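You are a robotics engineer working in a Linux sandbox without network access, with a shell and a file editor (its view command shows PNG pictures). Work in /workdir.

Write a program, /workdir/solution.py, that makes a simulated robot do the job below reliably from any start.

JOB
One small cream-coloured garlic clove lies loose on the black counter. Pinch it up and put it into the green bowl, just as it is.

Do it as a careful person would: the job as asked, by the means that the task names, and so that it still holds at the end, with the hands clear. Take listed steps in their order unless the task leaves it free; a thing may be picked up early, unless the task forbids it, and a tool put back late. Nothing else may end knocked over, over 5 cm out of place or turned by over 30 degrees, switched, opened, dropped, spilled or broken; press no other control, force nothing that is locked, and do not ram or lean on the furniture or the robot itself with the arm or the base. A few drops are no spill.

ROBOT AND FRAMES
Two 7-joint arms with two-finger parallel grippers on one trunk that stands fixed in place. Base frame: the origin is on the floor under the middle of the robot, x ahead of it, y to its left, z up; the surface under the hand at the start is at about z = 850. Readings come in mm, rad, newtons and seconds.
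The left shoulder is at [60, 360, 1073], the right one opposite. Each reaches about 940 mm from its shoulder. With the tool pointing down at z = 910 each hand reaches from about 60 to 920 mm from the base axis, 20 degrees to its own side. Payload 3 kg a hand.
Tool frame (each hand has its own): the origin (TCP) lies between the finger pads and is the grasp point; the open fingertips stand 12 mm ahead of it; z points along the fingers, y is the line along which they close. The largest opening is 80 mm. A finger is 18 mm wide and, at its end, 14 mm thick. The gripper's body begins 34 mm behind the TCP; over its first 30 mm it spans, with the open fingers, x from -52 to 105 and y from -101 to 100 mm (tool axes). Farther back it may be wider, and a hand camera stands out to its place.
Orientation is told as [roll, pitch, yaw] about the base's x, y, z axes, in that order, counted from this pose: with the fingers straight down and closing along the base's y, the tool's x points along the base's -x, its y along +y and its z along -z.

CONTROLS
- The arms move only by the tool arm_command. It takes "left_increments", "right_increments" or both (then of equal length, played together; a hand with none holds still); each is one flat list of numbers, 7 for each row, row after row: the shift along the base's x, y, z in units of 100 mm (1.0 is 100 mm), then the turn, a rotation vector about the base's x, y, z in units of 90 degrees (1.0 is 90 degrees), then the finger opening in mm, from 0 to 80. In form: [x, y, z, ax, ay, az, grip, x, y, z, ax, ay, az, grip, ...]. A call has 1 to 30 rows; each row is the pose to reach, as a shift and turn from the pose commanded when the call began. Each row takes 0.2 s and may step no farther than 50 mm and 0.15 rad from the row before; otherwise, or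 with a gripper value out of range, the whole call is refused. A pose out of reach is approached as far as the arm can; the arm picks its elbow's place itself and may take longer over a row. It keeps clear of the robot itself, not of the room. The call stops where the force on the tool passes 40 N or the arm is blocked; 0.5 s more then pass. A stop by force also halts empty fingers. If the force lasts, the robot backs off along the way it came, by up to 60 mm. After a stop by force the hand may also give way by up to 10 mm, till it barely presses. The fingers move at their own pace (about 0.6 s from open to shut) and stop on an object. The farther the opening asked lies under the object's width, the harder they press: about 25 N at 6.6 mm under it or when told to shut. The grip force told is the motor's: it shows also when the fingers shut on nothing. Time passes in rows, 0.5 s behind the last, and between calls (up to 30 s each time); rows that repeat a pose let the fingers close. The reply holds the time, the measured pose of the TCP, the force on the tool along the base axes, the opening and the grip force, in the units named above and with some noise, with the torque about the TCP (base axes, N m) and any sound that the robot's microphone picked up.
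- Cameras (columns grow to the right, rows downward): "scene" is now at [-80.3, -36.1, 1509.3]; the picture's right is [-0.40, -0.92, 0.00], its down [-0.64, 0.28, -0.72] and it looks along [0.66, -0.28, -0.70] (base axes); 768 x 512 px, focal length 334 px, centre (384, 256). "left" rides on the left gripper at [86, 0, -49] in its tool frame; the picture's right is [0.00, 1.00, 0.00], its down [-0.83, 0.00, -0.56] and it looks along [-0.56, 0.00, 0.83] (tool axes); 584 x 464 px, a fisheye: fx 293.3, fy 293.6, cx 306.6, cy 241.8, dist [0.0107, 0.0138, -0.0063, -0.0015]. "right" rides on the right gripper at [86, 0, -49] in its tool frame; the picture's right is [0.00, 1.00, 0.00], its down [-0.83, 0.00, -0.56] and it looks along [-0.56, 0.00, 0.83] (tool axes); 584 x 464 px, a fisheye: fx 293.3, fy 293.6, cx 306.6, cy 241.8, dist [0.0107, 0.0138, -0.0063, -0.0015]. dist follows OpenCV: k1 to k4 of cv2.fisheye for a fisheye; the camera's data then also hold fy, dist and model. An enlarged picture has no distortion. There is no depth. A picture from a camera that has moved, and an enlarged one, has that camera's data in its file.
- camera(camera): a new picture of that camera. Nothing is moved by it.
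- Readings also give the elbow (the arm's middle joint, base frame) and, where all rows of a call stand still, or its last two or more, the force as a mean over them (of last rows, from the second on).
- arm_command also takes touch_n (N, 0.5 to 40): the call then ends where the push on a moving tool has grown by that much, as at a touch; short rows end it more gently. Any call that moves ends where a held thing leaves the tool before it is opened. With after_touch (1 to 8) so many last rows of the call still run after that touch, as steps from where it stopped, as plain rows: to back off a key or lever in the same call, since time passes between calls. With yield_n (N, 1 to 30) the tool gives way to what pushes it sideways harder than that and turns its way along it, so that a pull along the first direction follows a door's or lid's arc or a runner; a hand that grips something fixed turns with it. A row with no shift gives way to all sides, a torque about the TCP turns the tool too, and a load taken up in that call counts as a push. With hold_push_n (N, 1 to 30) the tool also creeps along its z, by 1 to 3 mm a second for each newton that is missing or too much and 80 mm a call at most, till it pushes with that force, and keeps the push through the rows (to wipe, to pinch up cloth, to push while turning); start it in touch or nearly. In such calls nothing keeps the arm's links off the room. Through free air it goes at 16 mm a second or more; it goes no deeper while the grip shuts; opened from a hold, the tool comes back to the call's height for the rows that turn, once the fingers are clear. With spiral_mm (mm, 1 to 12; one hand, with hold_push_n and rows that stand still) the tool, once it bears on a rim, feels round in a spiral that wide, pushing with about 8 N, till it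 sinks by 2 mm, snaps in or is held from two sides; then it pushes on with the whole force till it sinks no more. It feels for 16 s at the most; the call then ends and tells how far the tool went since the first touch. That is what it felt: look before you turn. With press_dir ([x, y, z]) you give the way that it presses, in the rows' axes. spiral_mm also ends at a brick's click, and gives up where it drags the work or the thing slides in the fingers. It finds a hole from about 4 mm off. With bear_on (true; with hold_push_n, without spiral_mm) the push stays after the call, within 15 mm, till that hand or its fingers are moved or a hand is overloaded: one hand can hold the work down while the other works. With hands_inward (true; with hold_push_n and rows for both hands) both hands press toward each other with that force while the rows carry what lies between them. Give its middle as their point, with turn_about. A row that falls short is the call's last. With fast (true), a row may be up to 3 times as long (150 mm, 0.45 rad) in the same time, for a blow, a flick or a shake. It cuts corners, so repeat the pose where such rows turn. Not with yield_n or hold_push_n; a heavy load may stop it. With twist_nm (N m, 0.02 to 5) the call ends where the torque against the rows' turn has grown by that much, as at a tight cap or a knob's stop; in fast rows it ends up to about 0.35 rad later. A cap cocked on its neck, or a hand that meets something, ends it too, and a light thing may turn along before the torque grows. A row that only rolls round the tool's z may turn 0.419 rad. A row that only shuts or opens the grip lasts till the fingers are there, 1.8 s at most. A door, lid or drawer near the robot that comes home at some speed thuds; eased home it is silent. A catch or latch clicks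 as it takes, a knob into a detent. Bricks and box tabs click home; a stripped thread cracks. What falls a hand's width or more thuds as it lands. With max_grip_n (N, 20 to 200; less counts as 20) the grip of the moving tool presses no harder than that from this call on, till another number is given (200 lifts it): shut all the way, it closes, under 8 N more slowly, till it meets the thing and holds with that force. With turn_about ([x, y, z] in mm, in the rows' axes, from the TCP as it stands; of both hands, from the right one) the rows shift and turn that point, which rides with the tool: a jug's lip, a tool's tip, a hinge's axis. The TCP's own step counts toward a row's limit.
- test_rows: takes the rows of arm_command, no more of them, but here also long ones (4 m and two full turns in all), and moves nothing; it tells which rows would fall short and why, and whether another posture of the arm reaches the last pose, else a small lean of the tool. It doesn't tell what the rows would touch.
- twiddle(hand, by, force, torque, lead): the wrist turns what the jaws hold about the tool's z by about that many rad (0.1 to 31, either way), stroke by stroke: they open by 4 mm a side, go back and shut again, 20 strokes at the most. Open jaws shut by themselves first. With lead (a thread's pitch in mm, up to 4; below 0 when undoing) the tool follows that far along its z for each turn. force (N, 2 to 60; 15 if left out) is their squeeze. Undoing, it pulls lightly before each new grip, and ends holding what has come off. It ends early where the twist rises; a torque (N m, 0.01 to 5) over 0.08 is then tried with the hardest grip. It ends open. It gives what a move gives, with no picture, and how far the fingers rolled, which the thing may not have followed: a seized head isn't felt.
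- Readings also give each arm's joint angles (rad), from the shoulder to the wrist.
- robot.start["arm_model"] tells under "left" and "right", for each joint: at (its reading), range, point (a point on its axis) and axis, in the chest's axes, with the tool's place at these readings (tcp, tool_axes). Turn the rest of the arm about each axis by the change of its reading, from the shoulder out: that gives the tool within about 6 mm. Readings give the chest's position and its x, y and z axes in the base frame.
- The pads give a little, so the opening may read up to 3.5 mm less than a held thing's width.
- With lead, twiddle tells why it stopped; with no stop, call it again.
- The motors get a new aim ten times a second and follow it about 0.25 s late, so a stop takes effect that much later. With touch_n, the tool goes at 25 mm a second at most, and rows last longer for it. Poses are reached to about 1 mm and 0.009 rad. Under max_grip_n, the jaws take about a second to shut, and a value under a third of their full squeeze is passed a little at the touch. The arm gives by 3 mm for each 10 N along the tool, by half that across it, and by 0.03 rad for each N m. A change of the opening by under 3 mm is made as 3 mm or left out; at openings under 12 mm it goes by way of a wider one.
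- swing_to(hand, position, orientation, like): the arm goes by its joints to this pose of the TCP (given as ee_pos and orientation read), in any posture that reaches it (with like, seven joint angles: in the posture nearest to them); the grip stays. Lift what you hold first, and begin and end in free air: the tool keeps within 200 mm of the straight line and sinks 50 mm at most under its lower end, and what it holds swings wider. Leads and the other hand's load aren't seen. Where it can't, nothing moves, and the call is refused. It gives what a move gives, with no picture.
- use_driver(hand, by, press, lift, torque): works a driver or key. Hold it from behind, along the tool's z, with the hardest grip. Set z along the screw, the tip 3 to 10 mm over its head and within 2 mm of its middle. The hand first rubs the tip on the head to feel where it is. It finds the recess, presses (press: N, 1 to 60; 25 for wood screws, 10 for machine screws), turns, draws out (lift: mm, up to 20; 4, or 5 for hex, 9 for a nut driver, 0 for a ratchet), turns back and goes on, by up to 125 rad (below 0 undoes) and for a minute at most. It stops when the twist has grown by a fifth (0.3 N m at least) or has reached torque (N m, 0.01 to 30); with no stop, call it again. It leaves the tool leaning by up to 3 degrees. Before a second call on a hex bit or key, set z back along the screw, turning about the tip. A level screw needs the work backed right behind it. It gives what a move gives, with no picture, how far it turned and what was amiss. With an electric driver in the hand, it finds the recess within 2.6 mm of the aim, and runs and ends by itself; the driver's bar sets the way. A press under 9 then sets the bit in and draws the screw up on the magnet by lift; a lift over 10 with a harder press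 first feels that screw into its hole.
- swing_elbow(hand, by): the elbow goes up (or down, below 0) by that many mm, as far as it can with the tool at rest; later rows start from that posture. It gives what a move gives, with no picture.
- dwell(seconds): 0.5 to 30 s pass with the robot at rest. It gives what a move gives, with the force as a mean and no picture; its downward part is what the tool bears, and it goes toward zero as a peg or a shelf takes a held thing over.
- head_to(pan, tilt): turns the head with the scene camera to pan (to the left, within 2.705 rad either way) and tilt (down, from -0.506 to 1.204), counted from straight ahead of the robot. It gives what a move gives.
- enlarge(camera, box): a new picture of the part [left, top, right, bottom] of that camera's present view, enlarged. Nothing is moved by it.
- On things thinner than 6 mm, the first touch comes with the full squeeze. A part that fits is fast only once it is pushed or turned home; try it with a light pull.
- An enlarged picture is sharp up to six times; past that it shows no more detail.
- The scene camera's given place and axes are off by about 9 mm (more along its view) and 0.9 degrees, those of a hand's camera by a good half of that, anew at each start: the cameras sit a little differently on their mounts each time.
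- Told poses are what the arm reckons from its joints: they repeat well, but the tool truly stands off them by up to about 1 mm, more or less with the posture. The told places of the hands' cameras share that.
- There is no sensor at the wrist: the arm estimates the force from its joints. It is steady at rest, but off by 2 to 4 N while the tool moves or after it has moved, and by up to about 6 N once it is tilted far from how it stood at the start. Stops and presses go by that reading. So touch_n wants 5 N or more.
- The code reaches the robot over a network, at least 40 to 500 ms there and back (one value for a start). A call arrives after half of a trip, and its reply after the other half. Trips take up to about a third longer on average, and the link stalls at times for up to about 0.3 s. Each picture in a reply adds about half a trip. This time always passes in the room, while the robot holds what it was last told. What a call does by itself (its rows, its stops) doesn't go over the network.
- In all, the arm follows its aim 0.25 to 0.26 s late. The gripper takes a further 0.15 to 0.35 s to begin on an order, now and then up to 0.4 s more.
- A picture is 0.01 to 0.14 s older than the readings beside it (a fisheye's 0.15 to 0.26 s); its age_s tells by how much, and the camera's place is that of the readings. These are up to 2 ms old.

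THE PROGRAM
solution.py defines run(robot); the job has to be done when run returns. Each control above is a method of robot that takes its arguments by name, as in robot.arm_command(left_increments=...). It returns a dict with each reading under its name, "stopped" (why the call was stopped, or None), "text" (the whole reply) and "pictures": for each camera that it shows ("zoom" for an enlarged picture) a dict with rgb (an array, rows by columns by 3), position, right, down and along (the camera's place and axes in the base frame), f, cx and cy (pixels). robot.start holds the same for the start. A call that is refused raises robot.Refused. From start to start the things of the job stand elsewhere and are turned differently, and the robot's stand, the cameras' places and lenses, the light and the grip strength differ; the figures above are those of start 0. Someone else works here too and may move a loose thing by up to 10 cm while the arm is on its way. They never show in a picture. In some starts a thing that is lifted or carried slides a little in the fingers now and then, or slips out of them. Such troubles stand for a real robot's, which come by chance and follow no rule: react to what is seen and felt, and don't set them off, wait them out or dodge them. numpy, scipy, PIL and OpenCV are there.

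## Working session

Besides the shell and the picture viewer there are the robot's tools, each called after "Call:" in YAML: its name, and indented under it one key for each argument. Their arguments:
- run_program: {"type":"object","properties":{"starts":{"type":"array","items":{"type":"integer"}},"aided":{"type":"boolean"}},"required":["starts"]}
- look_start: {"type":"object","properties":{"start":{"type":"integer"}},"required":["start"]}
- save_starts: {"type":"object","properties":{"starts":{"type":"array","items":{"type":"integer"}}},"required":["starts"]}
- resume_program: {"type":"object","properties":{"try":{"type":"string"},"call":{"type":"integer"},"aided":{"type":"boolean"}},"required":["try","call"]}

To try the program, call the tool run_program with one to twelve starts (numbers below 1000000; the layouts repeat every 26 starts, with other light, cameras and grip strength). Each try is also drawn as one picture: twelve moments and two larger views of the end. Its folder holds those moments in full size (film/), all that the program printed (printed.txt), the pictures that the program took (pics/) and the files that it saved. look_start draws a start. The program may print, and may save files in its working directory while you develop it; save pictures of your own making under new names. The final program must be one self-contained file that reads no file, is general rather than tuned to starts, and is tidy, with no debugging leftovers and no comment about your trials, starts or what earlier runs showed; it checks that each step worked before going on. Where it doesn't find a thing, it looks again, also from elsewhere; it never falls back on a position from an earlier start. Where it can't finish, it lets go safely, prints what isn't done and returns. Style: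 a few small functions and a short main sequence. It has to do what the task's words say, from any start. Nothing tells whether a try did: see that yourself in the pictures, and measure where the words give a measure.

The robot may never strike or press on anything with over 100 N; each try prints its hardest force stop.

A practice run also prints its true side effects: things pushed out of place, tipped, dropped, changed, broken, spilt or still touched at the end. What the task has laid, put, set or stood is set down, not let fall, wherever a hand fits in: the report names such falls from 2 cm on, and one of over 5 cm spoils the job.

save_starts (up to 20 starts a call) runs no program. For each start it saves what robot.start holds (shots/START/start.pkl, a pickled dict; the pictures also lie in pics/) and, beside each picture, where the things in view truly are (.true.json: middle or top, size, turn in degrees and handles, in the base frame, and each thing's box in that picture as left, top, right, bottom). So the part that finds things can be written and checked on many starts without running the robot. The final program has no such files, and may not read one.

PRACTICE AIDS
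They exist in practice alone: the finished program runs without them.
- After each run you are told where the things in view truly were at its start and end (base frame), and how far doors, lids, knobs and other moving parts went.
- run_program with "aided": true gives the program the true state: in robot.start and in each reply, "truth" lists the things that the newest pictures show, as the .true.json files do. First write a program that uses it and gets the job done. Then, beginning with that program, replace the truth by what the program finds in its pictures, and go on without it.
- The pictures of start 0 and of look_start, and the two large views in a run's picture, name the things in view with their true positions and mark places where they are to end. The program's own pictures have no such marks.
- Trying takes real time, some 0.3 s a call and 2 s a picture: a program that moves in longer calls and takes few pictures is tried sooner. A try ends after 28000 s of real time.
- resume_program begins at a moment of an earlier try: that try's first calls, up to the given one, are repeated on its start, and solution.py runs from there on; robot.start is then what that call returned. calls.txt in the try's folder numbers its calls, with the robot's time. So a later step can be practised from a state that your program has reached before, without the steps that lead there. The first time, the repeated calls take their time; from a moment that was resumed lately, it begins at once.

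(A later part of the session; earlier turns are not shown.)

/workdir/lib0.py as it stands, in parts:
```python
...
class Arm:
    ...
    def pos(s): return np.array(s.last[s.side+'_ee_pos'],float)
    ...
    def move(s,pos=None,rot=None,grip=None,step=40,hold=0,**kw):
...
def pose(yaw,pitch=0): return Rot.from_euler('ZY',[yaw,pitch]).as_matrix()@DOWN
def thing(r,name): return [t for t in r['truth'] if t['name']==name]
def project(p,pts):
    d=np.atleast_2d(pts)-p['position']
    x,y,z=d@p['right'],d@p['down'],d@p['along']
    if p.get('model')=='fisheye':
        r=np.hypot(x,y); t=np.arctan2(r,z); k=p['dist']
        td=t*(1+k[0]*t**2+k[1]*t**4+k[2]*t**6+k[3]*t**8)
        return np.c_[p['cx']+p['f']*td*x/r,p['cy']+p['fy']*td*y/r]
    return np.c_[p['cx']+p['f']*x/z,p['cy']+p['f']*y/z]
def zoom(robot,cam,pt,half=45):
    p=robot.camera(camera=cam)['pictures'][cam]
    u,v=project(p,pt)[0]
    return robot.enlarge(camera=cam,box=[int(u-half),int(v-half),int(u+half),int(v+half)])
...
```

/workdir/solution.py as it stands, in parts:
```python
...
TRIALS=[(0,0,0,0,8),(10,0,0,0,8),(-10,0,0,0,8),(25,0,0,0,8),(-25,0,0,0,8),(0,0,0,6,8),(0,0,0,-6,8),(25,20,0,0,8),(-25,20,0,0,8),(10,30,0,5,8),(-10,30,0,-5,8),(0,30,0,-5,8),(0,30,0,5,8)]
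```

View /workdir/g.png

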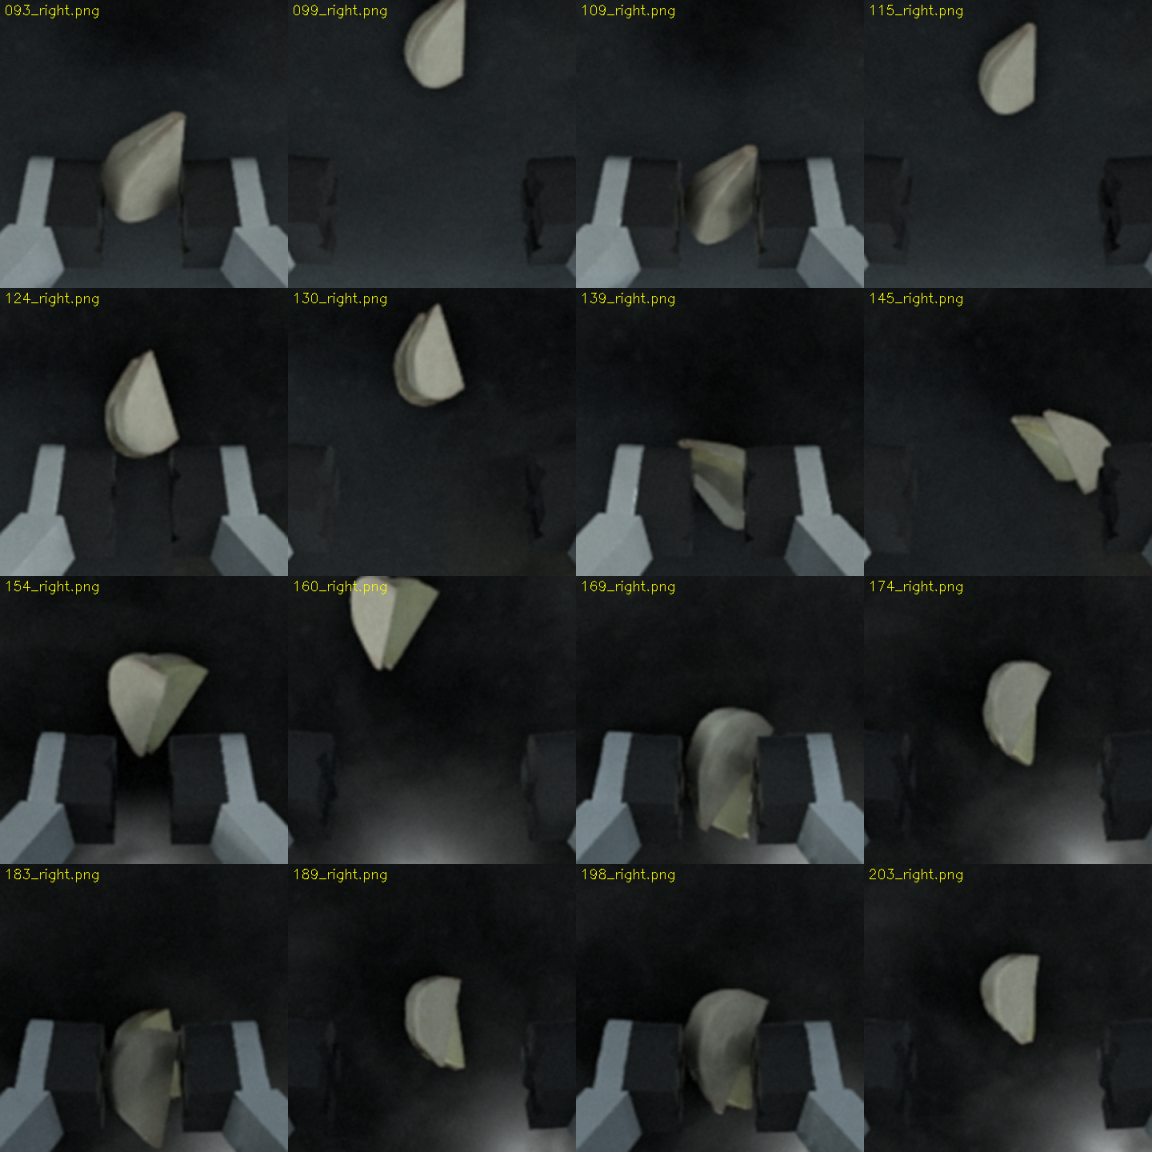

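```bash
cd /workdir; cat > exp4.py <<'E'
import io,contextlib
def quiet(f,*a,**k):
    with contextlib.redirect_stdout(io.StringIO()): return f(*a,**k)
def state(robot,cam='right'):
    r=robot.camera(camera=cam)
    return [t for t in r['truth'] if 'garlic' in t['name']]
def brief(g): return [(t['name'][7],t['centre'],t['yaw'],t['tilt']) for t in g]
def raw(robot,R,rows,**kw):
    R.last=robot.arm_command(right_increments=[float(v) for r in rows for v in [r[0]/100,r[1]/100,r[2]/100,0,0,0,r[3]]],**kw); R.grip=rows[-1][3]; return R.last
def trial(robot,R,g,dyaw,pitch,h=0,dx=0,ops=(22,19,16,13,10),push=None,dy=0):
    g=[t for t in g if t['size'][0]==13 and 'husk' in t['name']]
    c=np.array(g[0]['centre'],float); yaw0=np.radians(g[0]['yaw']+90)
    yaw=yaw0+np.radians(dyaw); p=np.radians(pitch)
    rot=pose(yaw,p)
    corner=np.array([-9*np.sign(pitch),0,12.])
    ax=np.array([np.cos(yaw0),np.sin(yaw0),0])
    tip=np.r_[c[:2],850]+ax*(2+dx)+rot[:,1]*dy
    tcp=tip-rot@corner
    op=ops[0]+3
    quiet(R.move,tcp+[0,0,40],rot,grip=op)
    quiet(R.move,tcp+[0,0,18],rot)
    quiet(R.move,tcp-[0,0,6],rot,touch_n=5,step=3); z0=R.pos[2]-tcp[2]
    log=f'dyaw {dyaw} pitch {pitch} h {h} dx {dx} push {push} ori {R.last["right_orientation"][:2]} z0 {z0:.1f} F {R.last["right_ft_force"][2]}'
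    if h:
        r=raw(robot,R,[(0,0,h,op)]*2); log+=f' | z {R.pos[2]-tcp[2]:.1f} F {r["right_ft_force"][2]}'
    kw={} if push is None else dict(hold_push_n=push,press_dir=[0,0,-1])
    for o in ops:
        r=raw(robot,R,[(0,0,0,o)],max_grip_n=20,**kw)
        log+=f' | {o}: g{r["right_finger_gap"]} gf{r["right_gripper_force"]} z{R.pos[2]-tcp[2]:.1f} F{r["right_ft_force"][2]}'+(' STOP' if r['stopped'] else '')
        if r['stopped'] or R.pos[2]-tcp[2]>z0+h+1.2: break
    base=R.pos
    quiet(R.move,base+[0,0,20],step=7)
    quiet(R.move,base+[0,60,20],step=40); r=quiet(R.move,base+[0,0,20],step=40)
    hh=state(robot)
    print(log,'\n     ->',r["right_finger_gap"],brief(hh))
    if r['right_gripper_force']>4:
        quiet(R.move,np.r_[np.array([467,28])+base[:2]-np.array(hh[0]['centre'][:2]),base[2]+6],pose(yaw-np.radians(hh[0]['yaw']+90),p),step=7)
        quiet(R.move,R.pos-[0,0,8],touch_n=5,step=3)
        quiet(R.move,R.pos+[0,0,1])
        quiet(R.move,grip=25,hold=1)
    quiet(R.move,R.pos+[0,0,40])
    return state(robot)
def run(robot):
    L,R=Arm(robot,'left'),Arm(robot,'right')
    quiet(L.move,[450,400,1200])
    quiet(R.move,[467,28,950])
    g=state(robot)
    for a in TRIALS: g=trial(robot,R,g,*a)
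E
(cat lib0.py exp4.py; echo "TRIALS=[(0,0),(10,0),(-10,0),(0,0,0.4),(0,0,0.8),(0,0,1.2),(0,0,1.6),(0,0,2.0)]") > solution.py
```

```text
(no output)
```

Call:
run_program:
  starts: [0]
  aided: true

```text
start 0: the program ran to its end; ended at 186 s after 143 calls; force stops 0; side effects: none; picture: runs/006_start0/film.png
truly, at the start (base frame, mm): bowl middle [548.0, -236.0, 884.0], turned 47.0 degrees; garlic husk middle [467.0, 28.0, 856.0], turned -90.0 degrees; garlic husk middle [467.0, 27.0, 853.0], turned -90.0 degrees; ramekin middle [687.0, 230.0, 873.0], turned -90.0 degrees
truly, at the end (base frame, mm): bowl middle [548.0, -236.0, 884.0], turned 47.0 degrees; garlic husk middle [469.0, 32.0, 856.0], turned -86.0 degrees; garlic husk middle [469.0, 31.0, 853.0], turned -86.0 degrees; ramekin middle [687.0, 230.0, 873.0], turned -90.0 degrees
dyaw 0 pitch 0 h 0 dx 0 push None ori [0.005, 0.0] z0 0.3 F 0.3 | 22: g22.1 gf0.1 z0.5 F0.2 | 19: g19.0 gf0.0 z0.6 F0.1 | 16: g16.2 gf0.0 z0.6 F0.1 | 13: g15.1 gf6.5 z0.7 F0.1 | 10: g15.1 gf16.9 z0.7 F0.1 
     -> 15.1 [('h', [466.0, 28.0, 876.0], -90.0, 90), ('h', [467.0, 28.0, 873.0], -89.0, 90)]
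dyaw 10 pitch 0 h 0 dx 0 push None ori [0.0, -0.002] z0 0.4 F 0.6 | 22: g22.1 gf0.1 z0.4 F0.6 | 19: g19.0 gf0.2 z0.4 F0.3 | 16: g16.2 gf0.0 z0.4 F0.5 | 13: g15.7 gf7.8 z0.4 F0.3 | 10: g15.4 gf25.0 z0.4 F0.3 
     -> 15.4 [('h', [466.0, 27.0, 876.0], -79.0, 90), ('h', [466.0, 26.0, 873.0], -79.0, 90)]
dyaw -10 pitch 0 h 0 dx 0 push None ori [0.0, 0.004] z0 0.4 F 1.5 | 22: g22.4 gf0.1 z0.4 F1.5 | 19: g19.6 gf0.0 z0.4 F1.5 | 16: g16.5 gf0.6 z0.4 F1.9 | 13: g16.2 gf12.5 z0.4 F1.6 | 10: g16.2 gf24.0 z0.4 F1.6 
     -> 16.2 [('h', [467.0, 28.0, 876.0], -93.0, 90), ('h', [467.0, 27.0, 873.0], -90.0, 90)]
dyaw 0 pitch 0 h 0.4 dx 0 push None ori [0.0, -0.003] z0 0.4 F -0.2 | z 0.4 F -0.2 | 22: g22.1 gf0.1 z0.4 F-0.2 | 19: g19.3 gf0.1 z0.4 F-0.2 | 16: g16.2 gf0.1 z0.4 F-0.2 | 13: g15.7 gf8.2 z0.4 F-0.1 | 10: g15.4 gf25.4 z0.4 F-0.2 
     -> 15.4 [('h', [467.0, 28.0, 876.0], -89.0, 91), ('h', [467.0, 28.0, 873.0], -88.0, 90)]
dyaw 0 pitch 0 h 0.8 dx 0 push None ori [0.0, -0.001] z0 0.2 F -0.1 | z 1.3 F -0.1 | 22: g22.4 gf0.0 z1.2 F-0.2 | 19: g18.5 gf0.0 z1.2 F-0.2 | 16: g15.7 gf0.6 z1.3 F-0.1 | 13: g15.4 gf7.1 z1.3 F-0.3 | 10: g15.4 gf12.4 z1.3 F-0.3 
     -> 15.4 [('h', [466.0, 29.0, 875.0], -89.0, 90), ('h', [466.0, 28.0, 872.0], -85.0, 90)]
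dyaw 0 pitch 0 h 1.2 dx 0 push None ori [0.0, 0.0] z0 0.4 F -0.3 | z 1.5 F -0.7 | 22: g22.4 gf0.0 z1.4 F-0.7 | 19: g19.3 gf0.0 z1.4 F-0.7 | 16: g16.5 gf0.1 z1.4 F-0.7 | 13: g15.4 gf5.1 z1.5 F-0.5 | 10: g15.4 gf12.8 z1.5 F-0.7 
     -> 15.1 [('h', [465.0, 29.0, 877.0], -86.0, 91), ('h', [466.0, 28.0, 874.0], -84.0, 90)]
dyaw 0 pitch 0 h 1.6 dx 0 push None ori [0.003, 0.002] z0 0.3 F 0.1 | z 2.0 F -0.4 | 22: g22.4 gf0.1 z1.9 F-0.6 | 19: g19.3 gf0.0 z2.0 F-0.6 | 16: g16.5 gf0.2 z2.0 F-0.7 | 13: g13.7 gf1.5 z3.1 F2.5 
     -> 13.4 [('h', [469.0, 29.0, 856.0], -86.0, 90), ('h', [470.0, 28.0, 853.0], -86.0, 90)]
dyaw 0 pitch 0 h 2.0 dx 0 push None ori [0.0, -0.005] z0 0.6 F 1.1 | z 2.4 F 0.7 | 22: g22.4 gf0.1 z2.4 F0.2 | 19: g19.3 gf0.0 z2.4 F0.2 | 16: g16.5 gf0.1 z2.4 F0.3 | 13: g13.7 gf0.1 z3.0 F2.1 | 10: g9.8 gf1.6 z5.9 F8.3 
     -> 9.5 [('h', [469.0, 32.0, 856.0], -86.0, 90), ('h', [469.0, 31.0, 853.0], -86.0, 90)]
```

```bash
cd /workdir; cat lib0.py > solution.py; cat >> solution.py <<'E'
import pickle
def run(robot):
    L,R=Arm(robot,'left'),Arm(robot,'right')
    L.move([450,450,1200])
    r=robot.head_to(pan=0,tilt=0.45)
    cam=robot.camera(camera='scene')['pictures']['scene']['position']
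    P=np.array([560,0,1180.]); los=P+[0,0,40]-cam; los/=np.linalg.norm(los); el=np.arcsin(-los[2])
    out=[]
    R.move(P,grip=30)
    for yaw in (0,np.pi/2,np.pi):
        rot=Rot.from_euler('y',el).as_matrix()@pose(yaw)
        R.move(P,rot)
        z=zoom(robot,'scene',P-rot[:,2]*60,90)
        out.append((z['pictures']['zoom'],R.pos,R.rot))
    pickle.dump(out,open('hand.pkl','wb'))
    R.move(P,pose(np.pi/2)); R.move(P,pose(0))
    print(robot.test_rows(right_increments=[4,0,-3,0,0,0,30]))
    print(robot.test_rows(right_increments=[1,0,-1,0,0,0,30]))
    b=np.array([548,-236.])
    R.move([*b,1000],grip=0)
    for dx in (0,15,25,35,45):
        R.move([b[0]+dx,b[1],905 if dx<40 else 915])
        R.move([b[0]+dx,b[1],870],touch_n=5,step=2)
        R.move(R.pos+[0,0,25])
    for dx in (-15,-25,-35):
        R.move([b[0]+dx,b[1],905])
        R.move([b[0]+dx,b[1],870],touch_n=5,step=2)
        R.move(R.pos+[0,0,25])
    R.move([*b,1100])
E
```

```text
(no output)
```

Call:
run_program:
  starts: [0]
  aided: true

```text
start 0: the program ran to its end; ended at 72 s after 43 calls; force stops 0; side effects: none; picture: runs/007_start0/film.png
truly, at the start (base frame, mm): bowl middle [548.0, -236.0, 884.0], turned 47.0 degrees; garlic husk middle [467.0, 28.0, 856.0], turned -90.0 degrees; garlic husk middle [467.0, 27.0, 853.0], turned -90.0 degrees; ramekin middle [687.0, 230.0, 873.0], turned -90.0 degrees
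truly, at the end (base frame, mm): bowl middle [548.0, -230.0, 884.0], turned 47.0 degrees; garlic husk middle [467.0, 28.0, 856.0], turned -90.0 degrees; garlic husk middle [467.0, 27.0, 853.0], turned -90.0 degrees
73.2 -236.   908.6] [0.002, -0.002, 0.0] F [-0.8, 0.7, 0.1] gap 0.0 19.0 None []
right t 43.3 pos [ 582.7 -236.5  905.1] [0.002, 0.0, 0.002] F [-1.3, 1.0, -0.5] gap 0.0 19.2 None []
right t 46.8 pos [ 583.3 -236.3  884.1] [0.002, -0.002, 0.002] F [0.1, 0.0, 0.9] gap 0.0 19.3 stopped in row 14 (right hand): the force on the tool changed by as much as was asked; the commanded pose now lies on the row's line, as far along as the tool got []
right t 47.7 pos [ 582.7 -236.   908.3] [0.004, 0.0, 0.002] F [-1.0, -0.4, 0.0] gap 0.0 18.8 None []
right t 48.6 pos [ 593.  -235.7  915.9] [0.002, 0.0, 0.0] F [-0.4, 0.8, 0.1] gap 0.0 18.8 None []
right t 53.0 pos [ 593.9 -235.9  883.7] [0.002, 0.0, 0.002] F [-0.1, 1.1, 1.0] gap 0.0 18.7 stopped in row 19 (right hand): the force on the tool changed by as much as was asked; the commanded pose now lies on the row's line, as far along as the tool got []
right t 54.1 pos [ 593.2 -236.   908.8] [0.004, -0.002, 0.0] F [-0.4, 0.2, 0.8] gap 0.0 18.6 None []
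right t 55.4 pos [ 532.4 -236.3  904.6] [0.004, -0.002, 0.0] F [0.2, -0.2, 0.7] gap 0.0 18.9 None []
right t 58.9 pos [ 533.4 -236.   884. ] [0.002, -0.002, 0.0] F [-0.5, -0.2, 0.6] gap 0.0 18.4 stopped in row 14 (right hand): the force on the tool changed by as much as was asked; the commanded pose now lies on the row's line, as far along as the tool got []
right t 59.8 pos [ 533.4 -235.5  908.4] [0.004, -0.002, 0.002] F [0.1, 1.4, -1.2] gap 0.0 18.4 None []
right t 60.7 pos [ 523.  -236.6  905.7] [0.004, -0.002, 0.0] F [-0.4, 0.9, -0.5] gap 0.0 18.7 None []
right t 64.1 pos [ 523.3 -236.   884. ] [0.002, -0.002, 0.002] F [-1.3, -0.6, 2.1] gap 0.0 18.8 stopped in row 13 (right hand): the force on the tool changed by as much as was asked; the commanded pose now lies on the row's line, as far along as the tool got []
right t 65.0 pos [ 523.2 -235.5  909. ] [0.004, -0.002, 0.0] F [-0.5, -0.9, -0.1] gap 0.0 19.4 None []
right t 65.9 pos [ 512.9 -236.5  905.5] [0.004, -0.002, 0.002] F [-0.8, 0.5, 1.3] gap 0.0 19.0 None []
right t 69.4 pos [ 513.3 -236.2  884. ] [0.002, -0.002, 0.0] F [-1.8, -0.2, 1.1] gap 0.0 18.5 stopped in row 13 (right hand): the force on the tool changed by as much as was asked; the commanded pose now lies on the row's line, as far along as the tool got []
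right t 70.3 pos [ 513.  -235.7  908.3] [0.004, -0.002, 0.002] F [-0.6, -0.1, -1.2] gap 0.0 18.7 None []
right t 72.2 pos [ 547.3 -237.  1100.9] [0.004, -0.002, 0.0] F [-1.6, 0.5, 0.9] gap 0.0 19.3 None []
```

```bash
cd /workdir; grep -E "stopped in|^\{" runs/007_start0/printed.txt | sed 's/stopped in row.*//' | cut -c1-900; cat > handfig.py <<'E'
import pickle,cv2,numpy as np
from lib0 import project
out=pickle.load(open('runs/007_start0/hand.pkl','rb'))
ims=[]
for k,(p,pos,rot) in enumerate(out):
    im=np.ascontiguousarray(p['rgb'][...,::-1]); s=1.25; im=cv2.resize(im,None,fx=s,fy=s)
    ax=1 if k!=1 else 0
    for a in range(-120,121,20):
        e=np.zeros((2,3)); e[:,ax]=a; e[:,2]=[20,-160]
        q=(project(p,pos+e@rot.T)*s).astype(int); cv2.line(im,tuple(q[0]),tuple(q[1]),(0,200,255) if a else (0,0,255),1); cv2.putText(im,str(a),tuple(q[0]+[-10,12]),0,.35,(0,255,255))
    for z in range(-160,21,20):
        e=np.zeros((2,3)); e[:,ax]=[-120,120]; e[:,2]=z
        q=(project(p,pos+e@rot.T)*s).astype(int); cv2.line(im,tuple(q[0]),tuple(q[1]),(0,200,255) if z else (0,0,255),1); cv2.putText(im,str(z),tuple(q[0]),0,.35,(0,0,255))
    ims.append(im)
cv2.imwrite('g.png',np.hstack(ims))
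E
python3 handfig.py
```

```text
{'stopped': None, 'text': 'right hand would fall short: row 1 (row 1: the arm is stretched; short by 249.0 mm and 0.0 rad; no clear posture reaches the last pose from here)', 'right hand would fall short': 'row 1 (row 1: the arm is stretched; short by 249.0 mm and 0.0 rad; no clear posture reaches the last pose from here)', 'truth': [{'name': 'bowl', 'centre': [548.0, -236.0, 884.0], 'size': [152.0, 150.0, 68.0], 'yaw': 47.0, 'tilt': 0, 'foot_top_z': [850.0, 918.0]}, {'name': 'garlic husk', 'centre': [467.0, 28.0, 856.0], 'size': [13.0, 13.0, 27.0], 'yaw': -90.0, 'tilt': 90, 'foot_top_z': [848.0, 864.0]}, {'name': 'garlic husk', 'centre': [467.0, 27.0, 853.0], 'size': [15.0, 9.0, 27.0], 'yaw': -90.0, 'tilt': 90, 'foot_top_z': [846.0, 859.0]}, {'name': 'ramekin', 'centre': [687.0, 230.0, 873.0], 'size': [90.0, 88.0, 46.0], 'yaw': -90.0, 'tilt': 0, 'foot_top_z': [850.0, 896.0]}], 'pictures
{'stopped': None, 'text': 'every row is in reach', 'every row is in reach': '', 'truth': [{'name': 'bowl', 'centre': [548.0, -236.0, 884.0], 'size': [152.0, 150.0, 68.0], 'yaw': 47.0, 'tilt': 0, 'foot_top_z': [850.0, 918.0]}, {'name': 'garlic husk', 'centre': [467.0, 28.0, 856.0], 'size': [13.0, 13.0, 27.0], 'yaw': -90.0, 'tilt': 90, 'foot_top_z': [848.0, 864.0]}, {'name': 'garlic husk', 'centre': [467.0, 27.0, 853.0], 'size': [15.0, 9.0, 27.0], 'yaw': -90.0, 'tilt': 90, 'foot_top_z': [846.0, 859.0]}, {'name': 'ramekin', 'centre': [687.0, 230.0, 873.0], 'size': [90.0, 88.0, 46.0], 'yaw': -90.0, 'tilt': 0, 'foot_top_z': [850.0, 896.0]}], 'pictures': {}}
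right t 30.8 pos [ 548.2 -236.9  884.1] [0.002, -0.002, 0.0] F [-1.9, 1.2, -1.1] gap 0.0 18.8 
right t 36.1 pos [ 563.5 -235.3  884.3] [0.002, -0.002, 0.002] F [-1.5, -0.8, 0.6] gap 0.0 18.5 
right t 41.4 pos [ 573.2 -235.5  884.1] [0.002, -0.002, 0.0] F [-1.4, -0.4, 0.0] gap 0.0 18.3 
right t 46.8 pos [ 583.3 -236.3  884.1] [0.002, -0.002, 0.002] F [0.1, 0.0, 0.9] gap 0.0 19.3 
right t 53.0 pos [ 593.9 -235.9  883.7] [0.002, 0.0, 0.002] F [-0.1, 1.1, 1.0] gap 0.0 18.7 
right t 58.9 pos [ 533.4 -236.   884. ] [0.002, -0.002, 0.0] F [-0.5, -0.2, 0.6] gap 0.0 18.4 
right t 64.1 pos [ 523.3 -236.   884. ] [0.002, -0.002, 0.002] F [-1.3, -0.6, 2.1] gap 0.0 18.8 
right t 69.4 pos [ 513.3 -236.2  884. ] [0.002, -0.002, 0.0] F [-1.8, -0.2, 1.1] gap 0.0 18.5 
```

View /workdir/g.png

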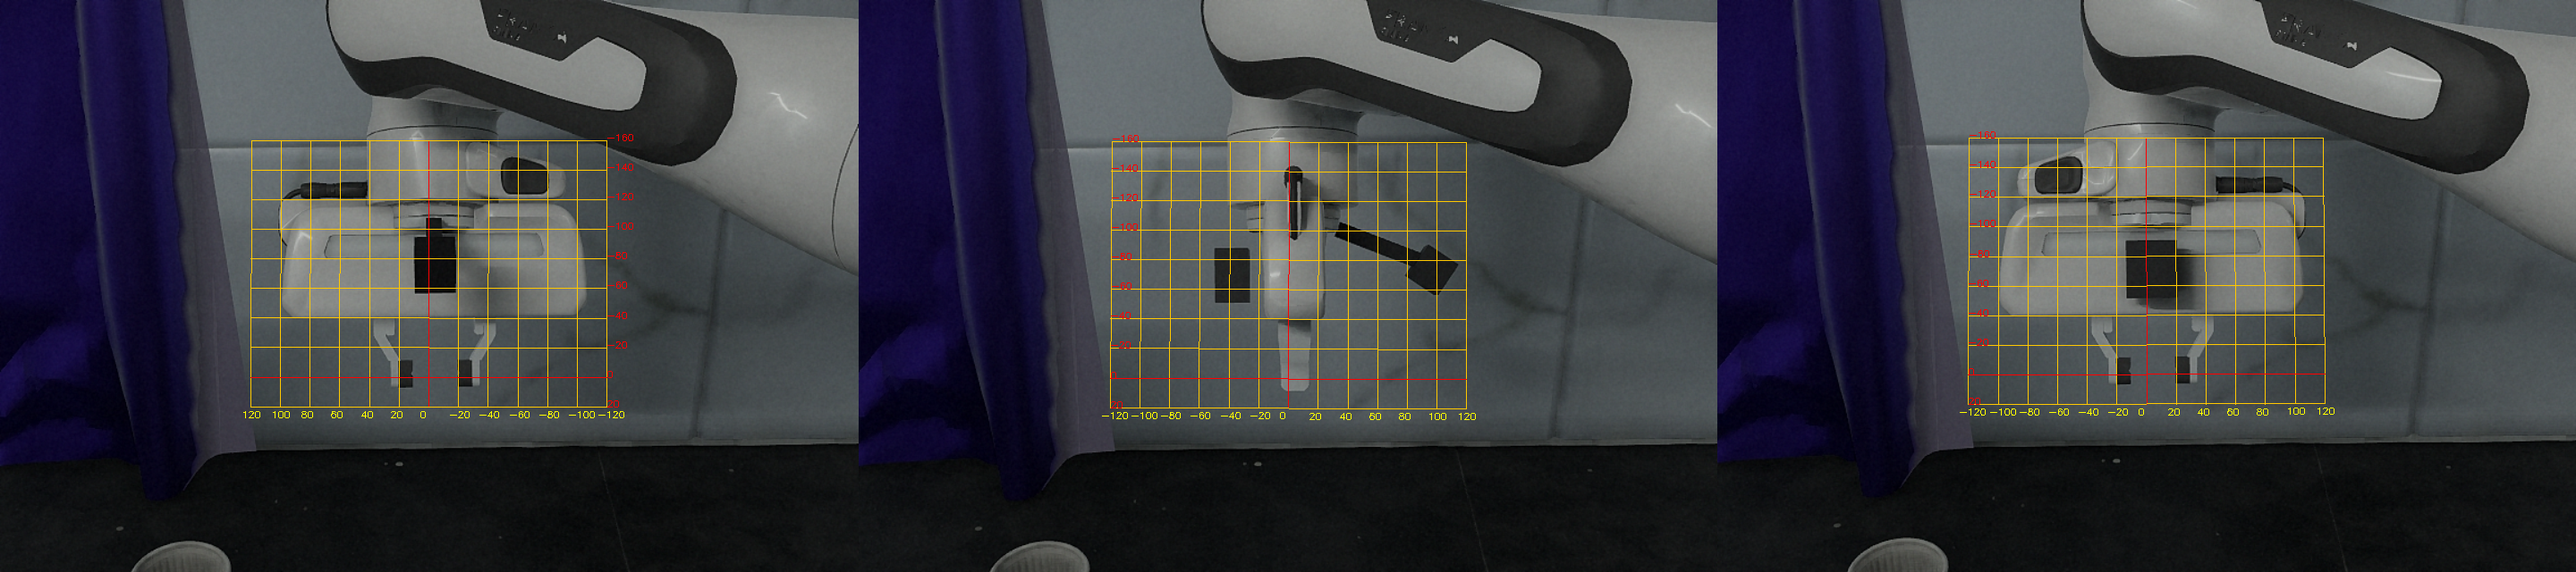

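```bash
cd /workdir; cat lib0.py > solution.py; cat >> solution.py <<'E'
import pickle,io,contextlib
CAM=np.array([86,0,-49.]); AX=np.array([-.56,0,.83])
def run(robot):
  out=[]; log=[]
  def note(tag,r):
      log.append((tag,[(t['name'][:8],t['centre'][:2]) for t in r['truth'] if t['size'][0]!=15]))
  with contextlib.redirect_stdout(io.StringIO()):
    L,R=Arm(robot,'left'),Arm(robot,'right')
    note('start',robot.start)
    L.move([450,450,1200]); R.move([450,-450,1200])
    robot.head_to(pan=0,tilt=0.85)
    r=robot.camera(camera='scene'); note('scene',r)
    out.append(('scene',r['pictures']['scene'],r['truth'],None,None,None))
    b=np.array(thing(r,'bowl')[0]['centre']); g=thing(r,'garlic husk')
    c=np.array(g[0]['centre']) if g else np.array([450,80,856.])
    H=L if b[1]>0 else R
    def snap(tag):
        r=robot.camera(camera=H.side); note(tag,r)
        out.append((tag,r['pictures'][H.side],r['truth'],H.pos,H.rot,H.last[H.side+'_finger_gap'])); return r
    def view(pt,d,p):
        rot=pose(0,p); H.move(pt-rot@(CAM+AX*d),rot)
    view(c,300,0.58); r=snap('over'); c=np.array(thing(r,'garlic husk')[0]['centre'])
    view(c,190,0.58); r=snap('close'); c=np.array(thing(r,'garlic husk')[0]['centre'])
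    u,v=project(r['pictures'][H.side],c)[0]
    z=robot.enlarge(camera=H.side,box=[int(u-45),int(v-45),int(u+45),int(v+45)])
    out.append(('zoom',z['pictures']['zoom'],z['truth'],H.pos,H.rot,80))
    b=np.array(thing(r,'bowl')[0]['centre']) if thing(r,'bowl') else b
    H.move([c[0],c[1],950],pose(0),grip=30); snap('hover')
    if np.hypot(*(b-c)[:2])>200:
        H.move([c[0]+3,c[1],890]); H.move([c[0]+3,c[1],855],touch_n=5,step=3); snap('down')
    H.move(H.pos+[0,0,100])
    H.move([b[0],b[1],990],grip=15); snap('bowl')
    H.move([b[0],b[1],945]); snap('bowl2')
  pickle.dump(out,open('data.pkl','wb'))
  prev={}
  for tag,l in log:
      for n,c in l:
          if n in prev and np.hypot(*(np.array(c)-prev[n]))>2: print('MOVED',n,prev[n],c,'before',tag)
          prev[n]=c
E
```

```text
(no output)
```

Call:
run_program:
  starts: [1,2,3,4,5,6,7,8,9,10,11,12]
  aided: true

```text
start 1: the program ran to its end; ended at 22 s after 16 calls; force stops 0; side effects: none; picture: runs/008_start1/film.png
truly, at the start (base frame, mm): bowl middle [406.0, -134.0, 884.0], turned -159.0 degrees; garlic husk middle [417.0, 28.0, 856.0], turned -90.0 degrees; garlic husk middle [417.0, 27.0, 853.0], turned -90.0 degrees; ramekin middle [480.0, 335.0, 873.0], turned -90.0 degrees
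truly, at the end (base frame, mm): bowl middle [406.0, -134.0, 884.0], turned -159.0 degrees; garlic husk middle [417.0, 28.0, 856.0], turned -90.0 degrees; garlic husk middle [417.0, 27.0, 853.0], turned -90.0 degrees; ramekin middle [480.0, 335.0, 873.0], turned -90.0 degrees

start 2: the program ran to its end; ended at 23 s after 19 calls; force stops 0; side effects: none; picture: runs/008_start2/film.png
truly, at the start (base frame, mm): bowl middle [493.0, -291.0, 884.0], turned -74.0 degrees; garlic husk middle [417.0, 78.0, 856.0], turned -90.0 degrees; garlic husk middle [417.0, 77.0, 853.0], turned -90.0 degrees; ramekin middle [557.0, 280.0, 873.0], turned -90.0 degrees
truly, at the end (base frame, mm): bowl middle [493.0, -291.0, 884.0], turned -74.0 degrees; garlic husk middle [417.0, 77.0, 853.0], turned -90.0 degrees; garlic husk middle [417.0, 78.0, 856.0], turned -90.0 degrees; ramekin middle [557.0, 280.0, 873.0], turned -90.0 degrees

start 3: the program ran to its end; ended at 24 s after 19 calls; force stops 0; side effects: none; picture: runs/008_start3/film.png
truly, at the start (base frame, mm): bowl middle [686.0, 137.0, 884.0], turned 23.0 degrees; garlic husk middle [467.0, 78.0, 856.0], turned -90.0 degrees; garlic husk middle [467.0, 77.0, 853.0], turned -90.0 degrees; ramekin middle [530.0, 312.0, 873.0], turned -90.0 degrees
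truly, at the end (base frame, mm): bowl middle [686.0, 137.0, 884.0], turned 23.0 degrees; garlic husk middle [467.0, 78.0, 856.0], turned -90.0 degrees; garlic husk middle [467.0, 77.0, 853.0], turned -90.0 degrees; ramekin middle [530.0, 312.0, 873.0], turned -90.0 degrees

start 4: the program ran to its end; ended at 21 s after 16 calls; force stops 0; side effects: none; picture: runs/008_start4/film.png
truly, at the start (base frame, mm): bowl middle [536.0, -36.0, 884.0], turned 158.0 degrees; garlic husk middle [467.0, 28.0, 856.0], turned -90.0 degrees; ramekin middle [347.0, 230.0, 873.0], turned -90.0 degrees; garlic husk middle [467.0, 27.0, 853.0], turned -90.0 degrees
truly, at the end (base frame, mm): bowl middle [510.0, -92.0, 884.0], turned 158.0 degrees; garlic husk middle [467.0, 28.0, 856.0], turned -90.0 degrees; garlic husk middle [467.0, 27.0, 853.0], turned -90.0 degrees; ramekin middle [347.0, 230.0, 873.0], turned -90.0 degrees
MOVED bowl [536.0, -36.0] [510.0, -92.0] before close

start 5: the program ran to its end; ended at 24 s after 19 calls; force stops 0; side effects: none; picture: runs/008_start5/film.png
truly, at the start (base frame, mm): bowl middle [696.0, -166.0, 884.0], turned 133.0 degrees; ramekin middle [644.0, 280.0, 873.0], turned -90.0 degrees
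truly, at the end (base frame, mm): bowl middle [696.0, -166.0, 884.0], turned 133.0 degrees; garlic husk middle [417.0, 77.0, 853.0], turned -90.0 degrees; garlic husk middle [417.0, 78.0, 856.0], turned -90.0 degrees; ramekin middle [644.0, 280.0, 873.0], turned -90.0 degrees

start 6: the program ran to its end; ended at 26 s after 19 calls; force stops 0; side effects: none; picture: runs/008_start6/film.png
truly, at the start (base frame, mm): bowl middle [771.0, -110.0, 884.0], turned 85.0 degrees; ramekin middle [596.0, 330.0, 873.0], turned -90.0 degrees; garlic husk middle [417.0, 128.0, 856.0], turned -90.0 degrees; garlic husk middle [417.0, 127.0, 853.0], turned -90.0 degrees
truly, at the end (base frame, mm): bowl middle [771.0, -110.0, 884.0], turned 85.0 degrees; ramekin middle [596.0, 330.0, 873.0], turned -90.0 degrees; garlic husk middle [417.0, 128.0, 856.0], turned -90.0 degrees; garlic husk middle [417.0, 127.0, 853.0], turned -90.0 degrees

start 7: the program ran to its end; ended at 21 s after 19 calls; force stops 0; side effects: none; picture: runs/008_start7/film.png
truly, at the start (base frame, mm): bowl middle [656.0, 116.0, 884.0], turned -150.0 degrees; ramekin middle [426.0, 330.0, 873.0], turned -90.0 degrees; garlic husk middle [417.0, 128.0, 856.0], turned -90.0 degrees; garlic husk middle [417.0, 127.0, 853.0], turned -90.0 degrees
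truly, at the end (base frame, mm): bowl middle [656.0, 116.0, 884.0], turned -150.0 degrees; garlic husk middle [417.0, 128.0, 856.0], turned -90.0 degrees; garlic husk middle [417.0, 127.0, 853.0], turned -90.0 degrees; ramekin middle [426.0, 330.0, 873.0], turned -90.0 degrees; mortar middle [548.0, -762.0, 895.0], turned -90.0 degrees

start 8: the program ran to its end; ended at 28 s after 19 calls; force stops 0; side effects: none; picture: runs/008_start8/film.png
truly, at the start (base frame, mm): bowl middle [741.0, -126.0, 884.0], turned -41.0 degrees; garlic husk middle [417.0, 128.0, 856.0], turned -90.0 degrees; garlic husk middle [417.0, 127.0, 853.0], turned -90.0 degrees; ramekin middle [679.0, 330.0, 873.0], turned -90.0 degrees
truly, at the end (base frame, mm): bowl middle [741.0, -126.0, 884.0], turned -41.0 degrees; garlic husk middle [417.0, 127.0, 853.0], turned -90.0 degrees; garlic husk middle [417.0, 128.0, 856.0], turned -90.0 degrees; ramekin middle [679.0, 330.0, 873.0], turned -90.0 degrees

start 9: the program ran to its end; ended at 24 s after 19 calls; force stops 0; side effects: none; picture: runs/008_start9/film.png
truly, at the start (base frame, mm): bowl middle [607.0, -165.0, 884.0], turned -13.0 degrees; garlic husk middle [417.0, 28.0, 856.0], turned -90.0 degrees; garlic husk middle [417.0, 27.0, 853.0], turned -90.0 degrees; ramekin middle [480.0, 381.0, 873.0], turned -90.0 degrees
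truly, at the end (base frame, mm): bowl middle [607.0, -165.0, 884.0], turned -13.0 degrees; garlic husk middle [417.0, 28.0, 856.0], turned -90.0 degrees; garlic husk middle [417.0, 27.0, 853.0], turned -90.0 degrees; ramekin middle [480.0, 381.0, 873.0], turned -90.0 degrees

start 10: the program ran to its end; ended at 22 s after 19 calls; force stops 0; side effects: none; picture: runs/008_start10/film.png
truly, at the start (base frame, mm): bowl middle [600.0, -73.0, 884.0], turned 146.0 degrees; ramekin middle [563.0, 280.0, 873.0], turned -90.0 degrees; garlic husk middle [417.0, 78.0, 856.0], turned -90.0 degrees; garlic husk middle [417.0, 77.0, 853.0], turned -90.0 degrees
truly, at the end (base frame, mm): bowl middle [600.0, -73.0, 884.0], turned 146.0 degrees; garlic husk middle [417.0, 78.0, 856.0], turned -90.0 degrees; garlic husk middle [417.0, 77.0, 853.0], turned -90.0 degrees; ramekin middle [563.0, 280.0, 873.0], turned -90.0 degrees

start 11: the program ran to its end; ended at 24 s after 19 calls; force stops 0; side effects: none; picture: runs/008_start11/film.png
truly, at the start (base frame, mm): bowl middle [402.0, -204.0, 884.0], turned 37.0 degrees; ramekin middle [480.0, 249.0, 873.0], turned -90.0 degrees; garlic husk middle [417.0, 78.0, 856.0], turned -90.0 degrees; garlic husk middle [417.0, 77.0, 853.0], turned -90.0 degrees
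truly, at the end (base frame, mm): bowl middle [402.0, -204.0, 884.0], turned 37.0 degrees; garlic husk middle [417.0, 77.0, 853.0], turned -90.0 degrees; garlic husk middle [417.0, 78.0, 856.0], turned -90.0 degrees; ramekin middle [480.0, 249.0, 873.0], turned -90.0 degrees

start 12: the program ran to its end; ended at 27 s after 19 calls; force stops 0; side effects: none; picture: runs/008_start12/film.png
truly, at the start (base frame, mm): bowl middle [744.0, -224.0, 884.0], turned 167.0 degrees; garlic husk middle [417.0, 28.0, 856.0], turned -90.0 degrees; garlic husk middle [417.0, 27.0, 853.0], turned -90.0 degrees; ramekin middle [546.0, 230.0, 873.0], turned -90.0 degrees
truly, at the end (base frame, mm): bowl middle [744.0, -224.0, 884.0], turned 167.0 degrees; ramekin middle [546.0, 230.0, 873.0], turned -90.0 degrees; garlic husk middle [417.0, 27.0, 853.0], turned -90.0 degrees; garlic husk middle [417.0, 28.0, 856.0], turned -90.0 degrees
```

```bash
cd /workdir; python3 - <<'E'
import pickle,cv2,numpy as np
ims=[]
for n in (1,3,4,6,9,12):
    d=pickle.load(open(f'runs/008_start{n}/data.pkl','rb'))
    row=[]
    for tag in ('over','close','hover','bowl'):
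        p=[x for x in d if x[0]==tag][0][1]
        im=np.ascontiguousarray(p['rgb'][...,::-1]); cv2.putText(im,f'{n} {tag}',(5,25),0,0.9,(0,255,255),2)
        row.append(cv2.resize(im,None,fx=.62,fy=.62,interpolation=cv2.INTER_AREA))
    ims.append(np.hstack(row))
cv2.imwrite('g.png',np.vstack(ims))
E
```

```text
(no output)
```

View /workdir/g.png

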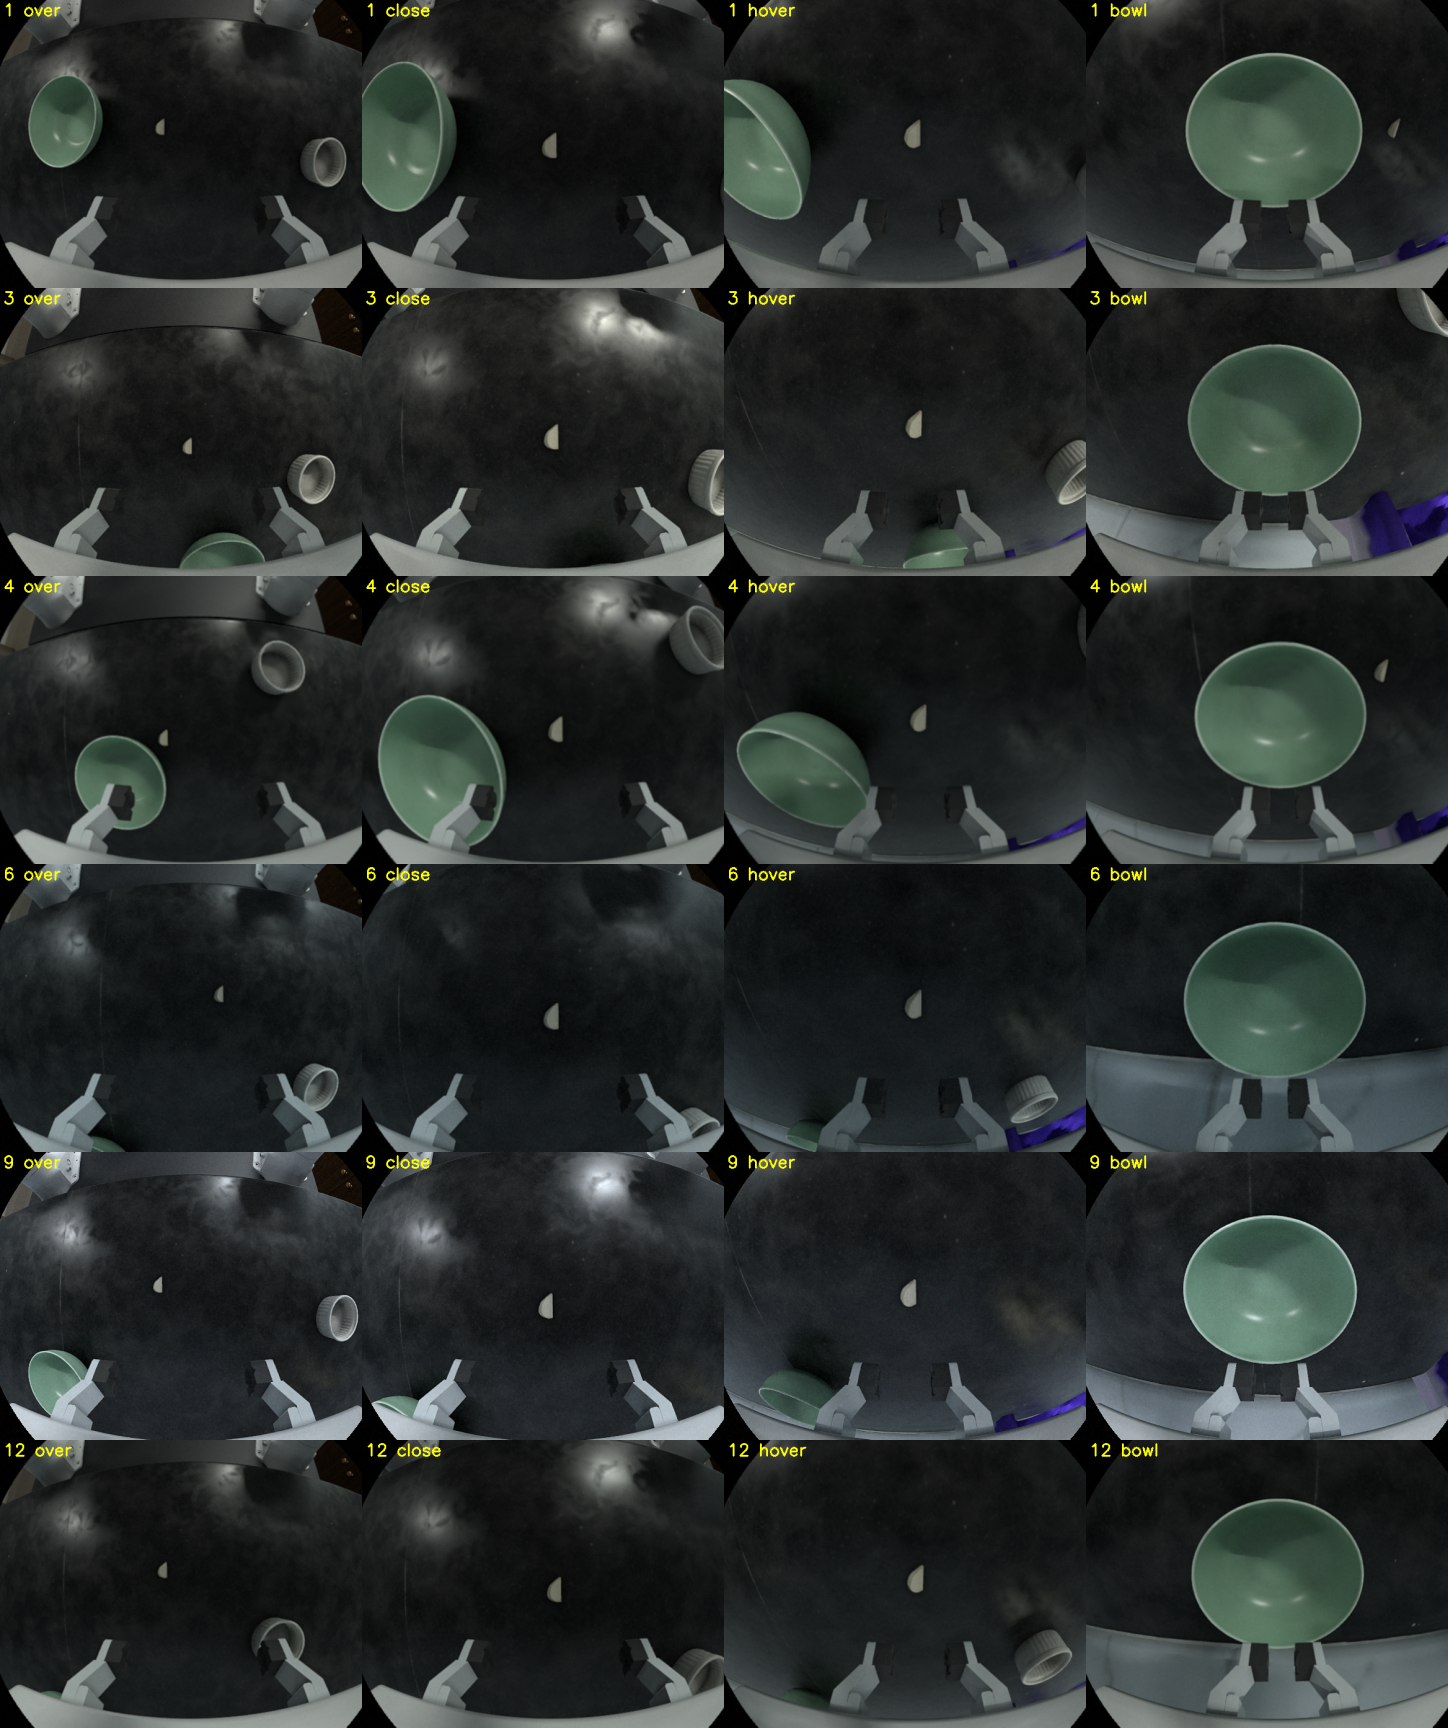

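```bash
cd /workdir; python3 - <<'E'
import pickle,cv2,numpy as np
from lib0 import project
def green(rgb):
    l=np.log(cv2.GaussianBlur(rgb.astype(np.float32),(0,0),1.0)+12)
    return l[...,1]-(l[...,0]+l[...,2])/2
for n in range(1,13):
    d=pickle.load(open(f'runs/008_start{n}/data.pkl','rb'))
    s=f'{n:2d}'
    for tag in ('scene','bowl'):
        _,p,tr,*_=[x for x in d if x[0]==tag][0]
        b=[t for t in tr if t['name']=='bowl'][0]['centre']
        a=np.linspace(0,6.28,40); q=project(p,np.c_[b[0]+76*np.cos(a),b[1]+76*np.sin(a),918+0*a])
        m=np.zeros(p['rgb'].shape[:2],np.uint8); cv2.fillConvexPoly(m,q.astype(np.int32),1)
        k=5 if tag=='scene' else 21
        mi=cv2.erode(m,np.ones((k,k)))>0; mo=cv2.dilate(m,np.ones((61,61)))==0
        g=green(p['rgb']); g0=np.median(g)
        s+=f' | {tag} med {g0:.3f} in {np.percentile(g[mi],[3,50]).round(2)} out {np.percentile(g[mo],[90,99.9]).round(2)}'
    _,p,tr,*_=[x for x in d if x[0]=='close'][0]
    c=[t for t in tr if 'husk' in t['name']][0]['centre']; u,v=project(p,c)[0].astype(int)
    w=p['rgb'][v-25:v+25,u-25:u+25].reshape(-1,3).astype(float); o=np.argsort(w.sum(1))
    s+=f' clove {w[o[-150:]].mean(0).round()} bg {np.median(w,0)}'
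    print(s)
E
```

```text
 1 | scene med 0.034 in [0.17 0.21] out [0.05 0.21] | bowl med 0.039 in [0.18 0.22] out [0.05 0.08] clove [112. 111.  98.] bg [13. 14. 13.]
 2 | scene med 0.017 in [0.15 0.19] out [0.03 0.16] | bowl med 0.032 in [0.17 0.21] out [0.04 0.06] clove [136. 132. 114.] bg [20. 20. 19.]
 3 | scene med 0.041 in [0.18 0.22] out [0.06 0.18] | bowl med 0.044 in [0.19 0.23] out [0.06 0.09] clove [159. 158. 137.] bg [21. 23. 21.]
 4 | scene med 0.044 in [0.19 0.23] out [0.06 0.21] | bowl med 0.046 in [0.1  0.22] out [0.05 0.08] clove [120. 121. 106.] bg [14. 16. 15.]
 5 | scene med 0.021 in [0.14 0.2 ] out [0.04 0.2 ] | bowl med 0.029 in [0.18 0.21] out [0.04 0.06] clove [107. 107.  96.] bg [13. 14. 14.]
 6 | scene med 0.039 in [0.04 0.22] out [0.05 0.19] | bowl med 0.054 in [0.2  0.23] out [0.07 0.1 ] clove [108. 116. 106.] bg [12. 15. 15.]
 7 | scene med 0.034 in [0.18 0.22] out [0.05 0.21] | bowl med 0.060 in [0.11 0.24] out [0.08 0.11] clove [114. 112.  94.] bg [14. 15. 13.]
 8 | scene med 0.018 in [0.08 0.19] out [0.04 0.17] | bowl med 0.027 in [0.17 0.2 ] out [0.04 0.05] clove [127. 134. 128.] bg [16. 19. 20.]
 9 | scene med 0.033 in [0.15 0.21] out [0.05 0.21] | bowl med 0.022 in [0.09 0.19] out [0.04 0.07] clove [151. 154. 145.] bg [21. 23. 24.]
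10 | scene med 0.026 in [0.06 0.21] out [0.04 0.19] | bowl med 0.033 in [0.18 0.21] out [0.04 0.07] clove [101. 100.  87.] bg [11. 12. 11.]
11 | scene med 0.041 in [0.15 0.22] out [0.06 0.19] | bowl med 0.035 in [0.18 0.21] out [0.05 0.07] clove [101.  98.  83.] bg [11. 11. 10.]
12 | scene med 0.021 in [0.03 0.17] out [0.04 0.2 ] | bowl med 0.049 in [0.2  0.23] out [0.06 0.08] clove [109. 111.  98.] bg [11. 13. 12.]
```

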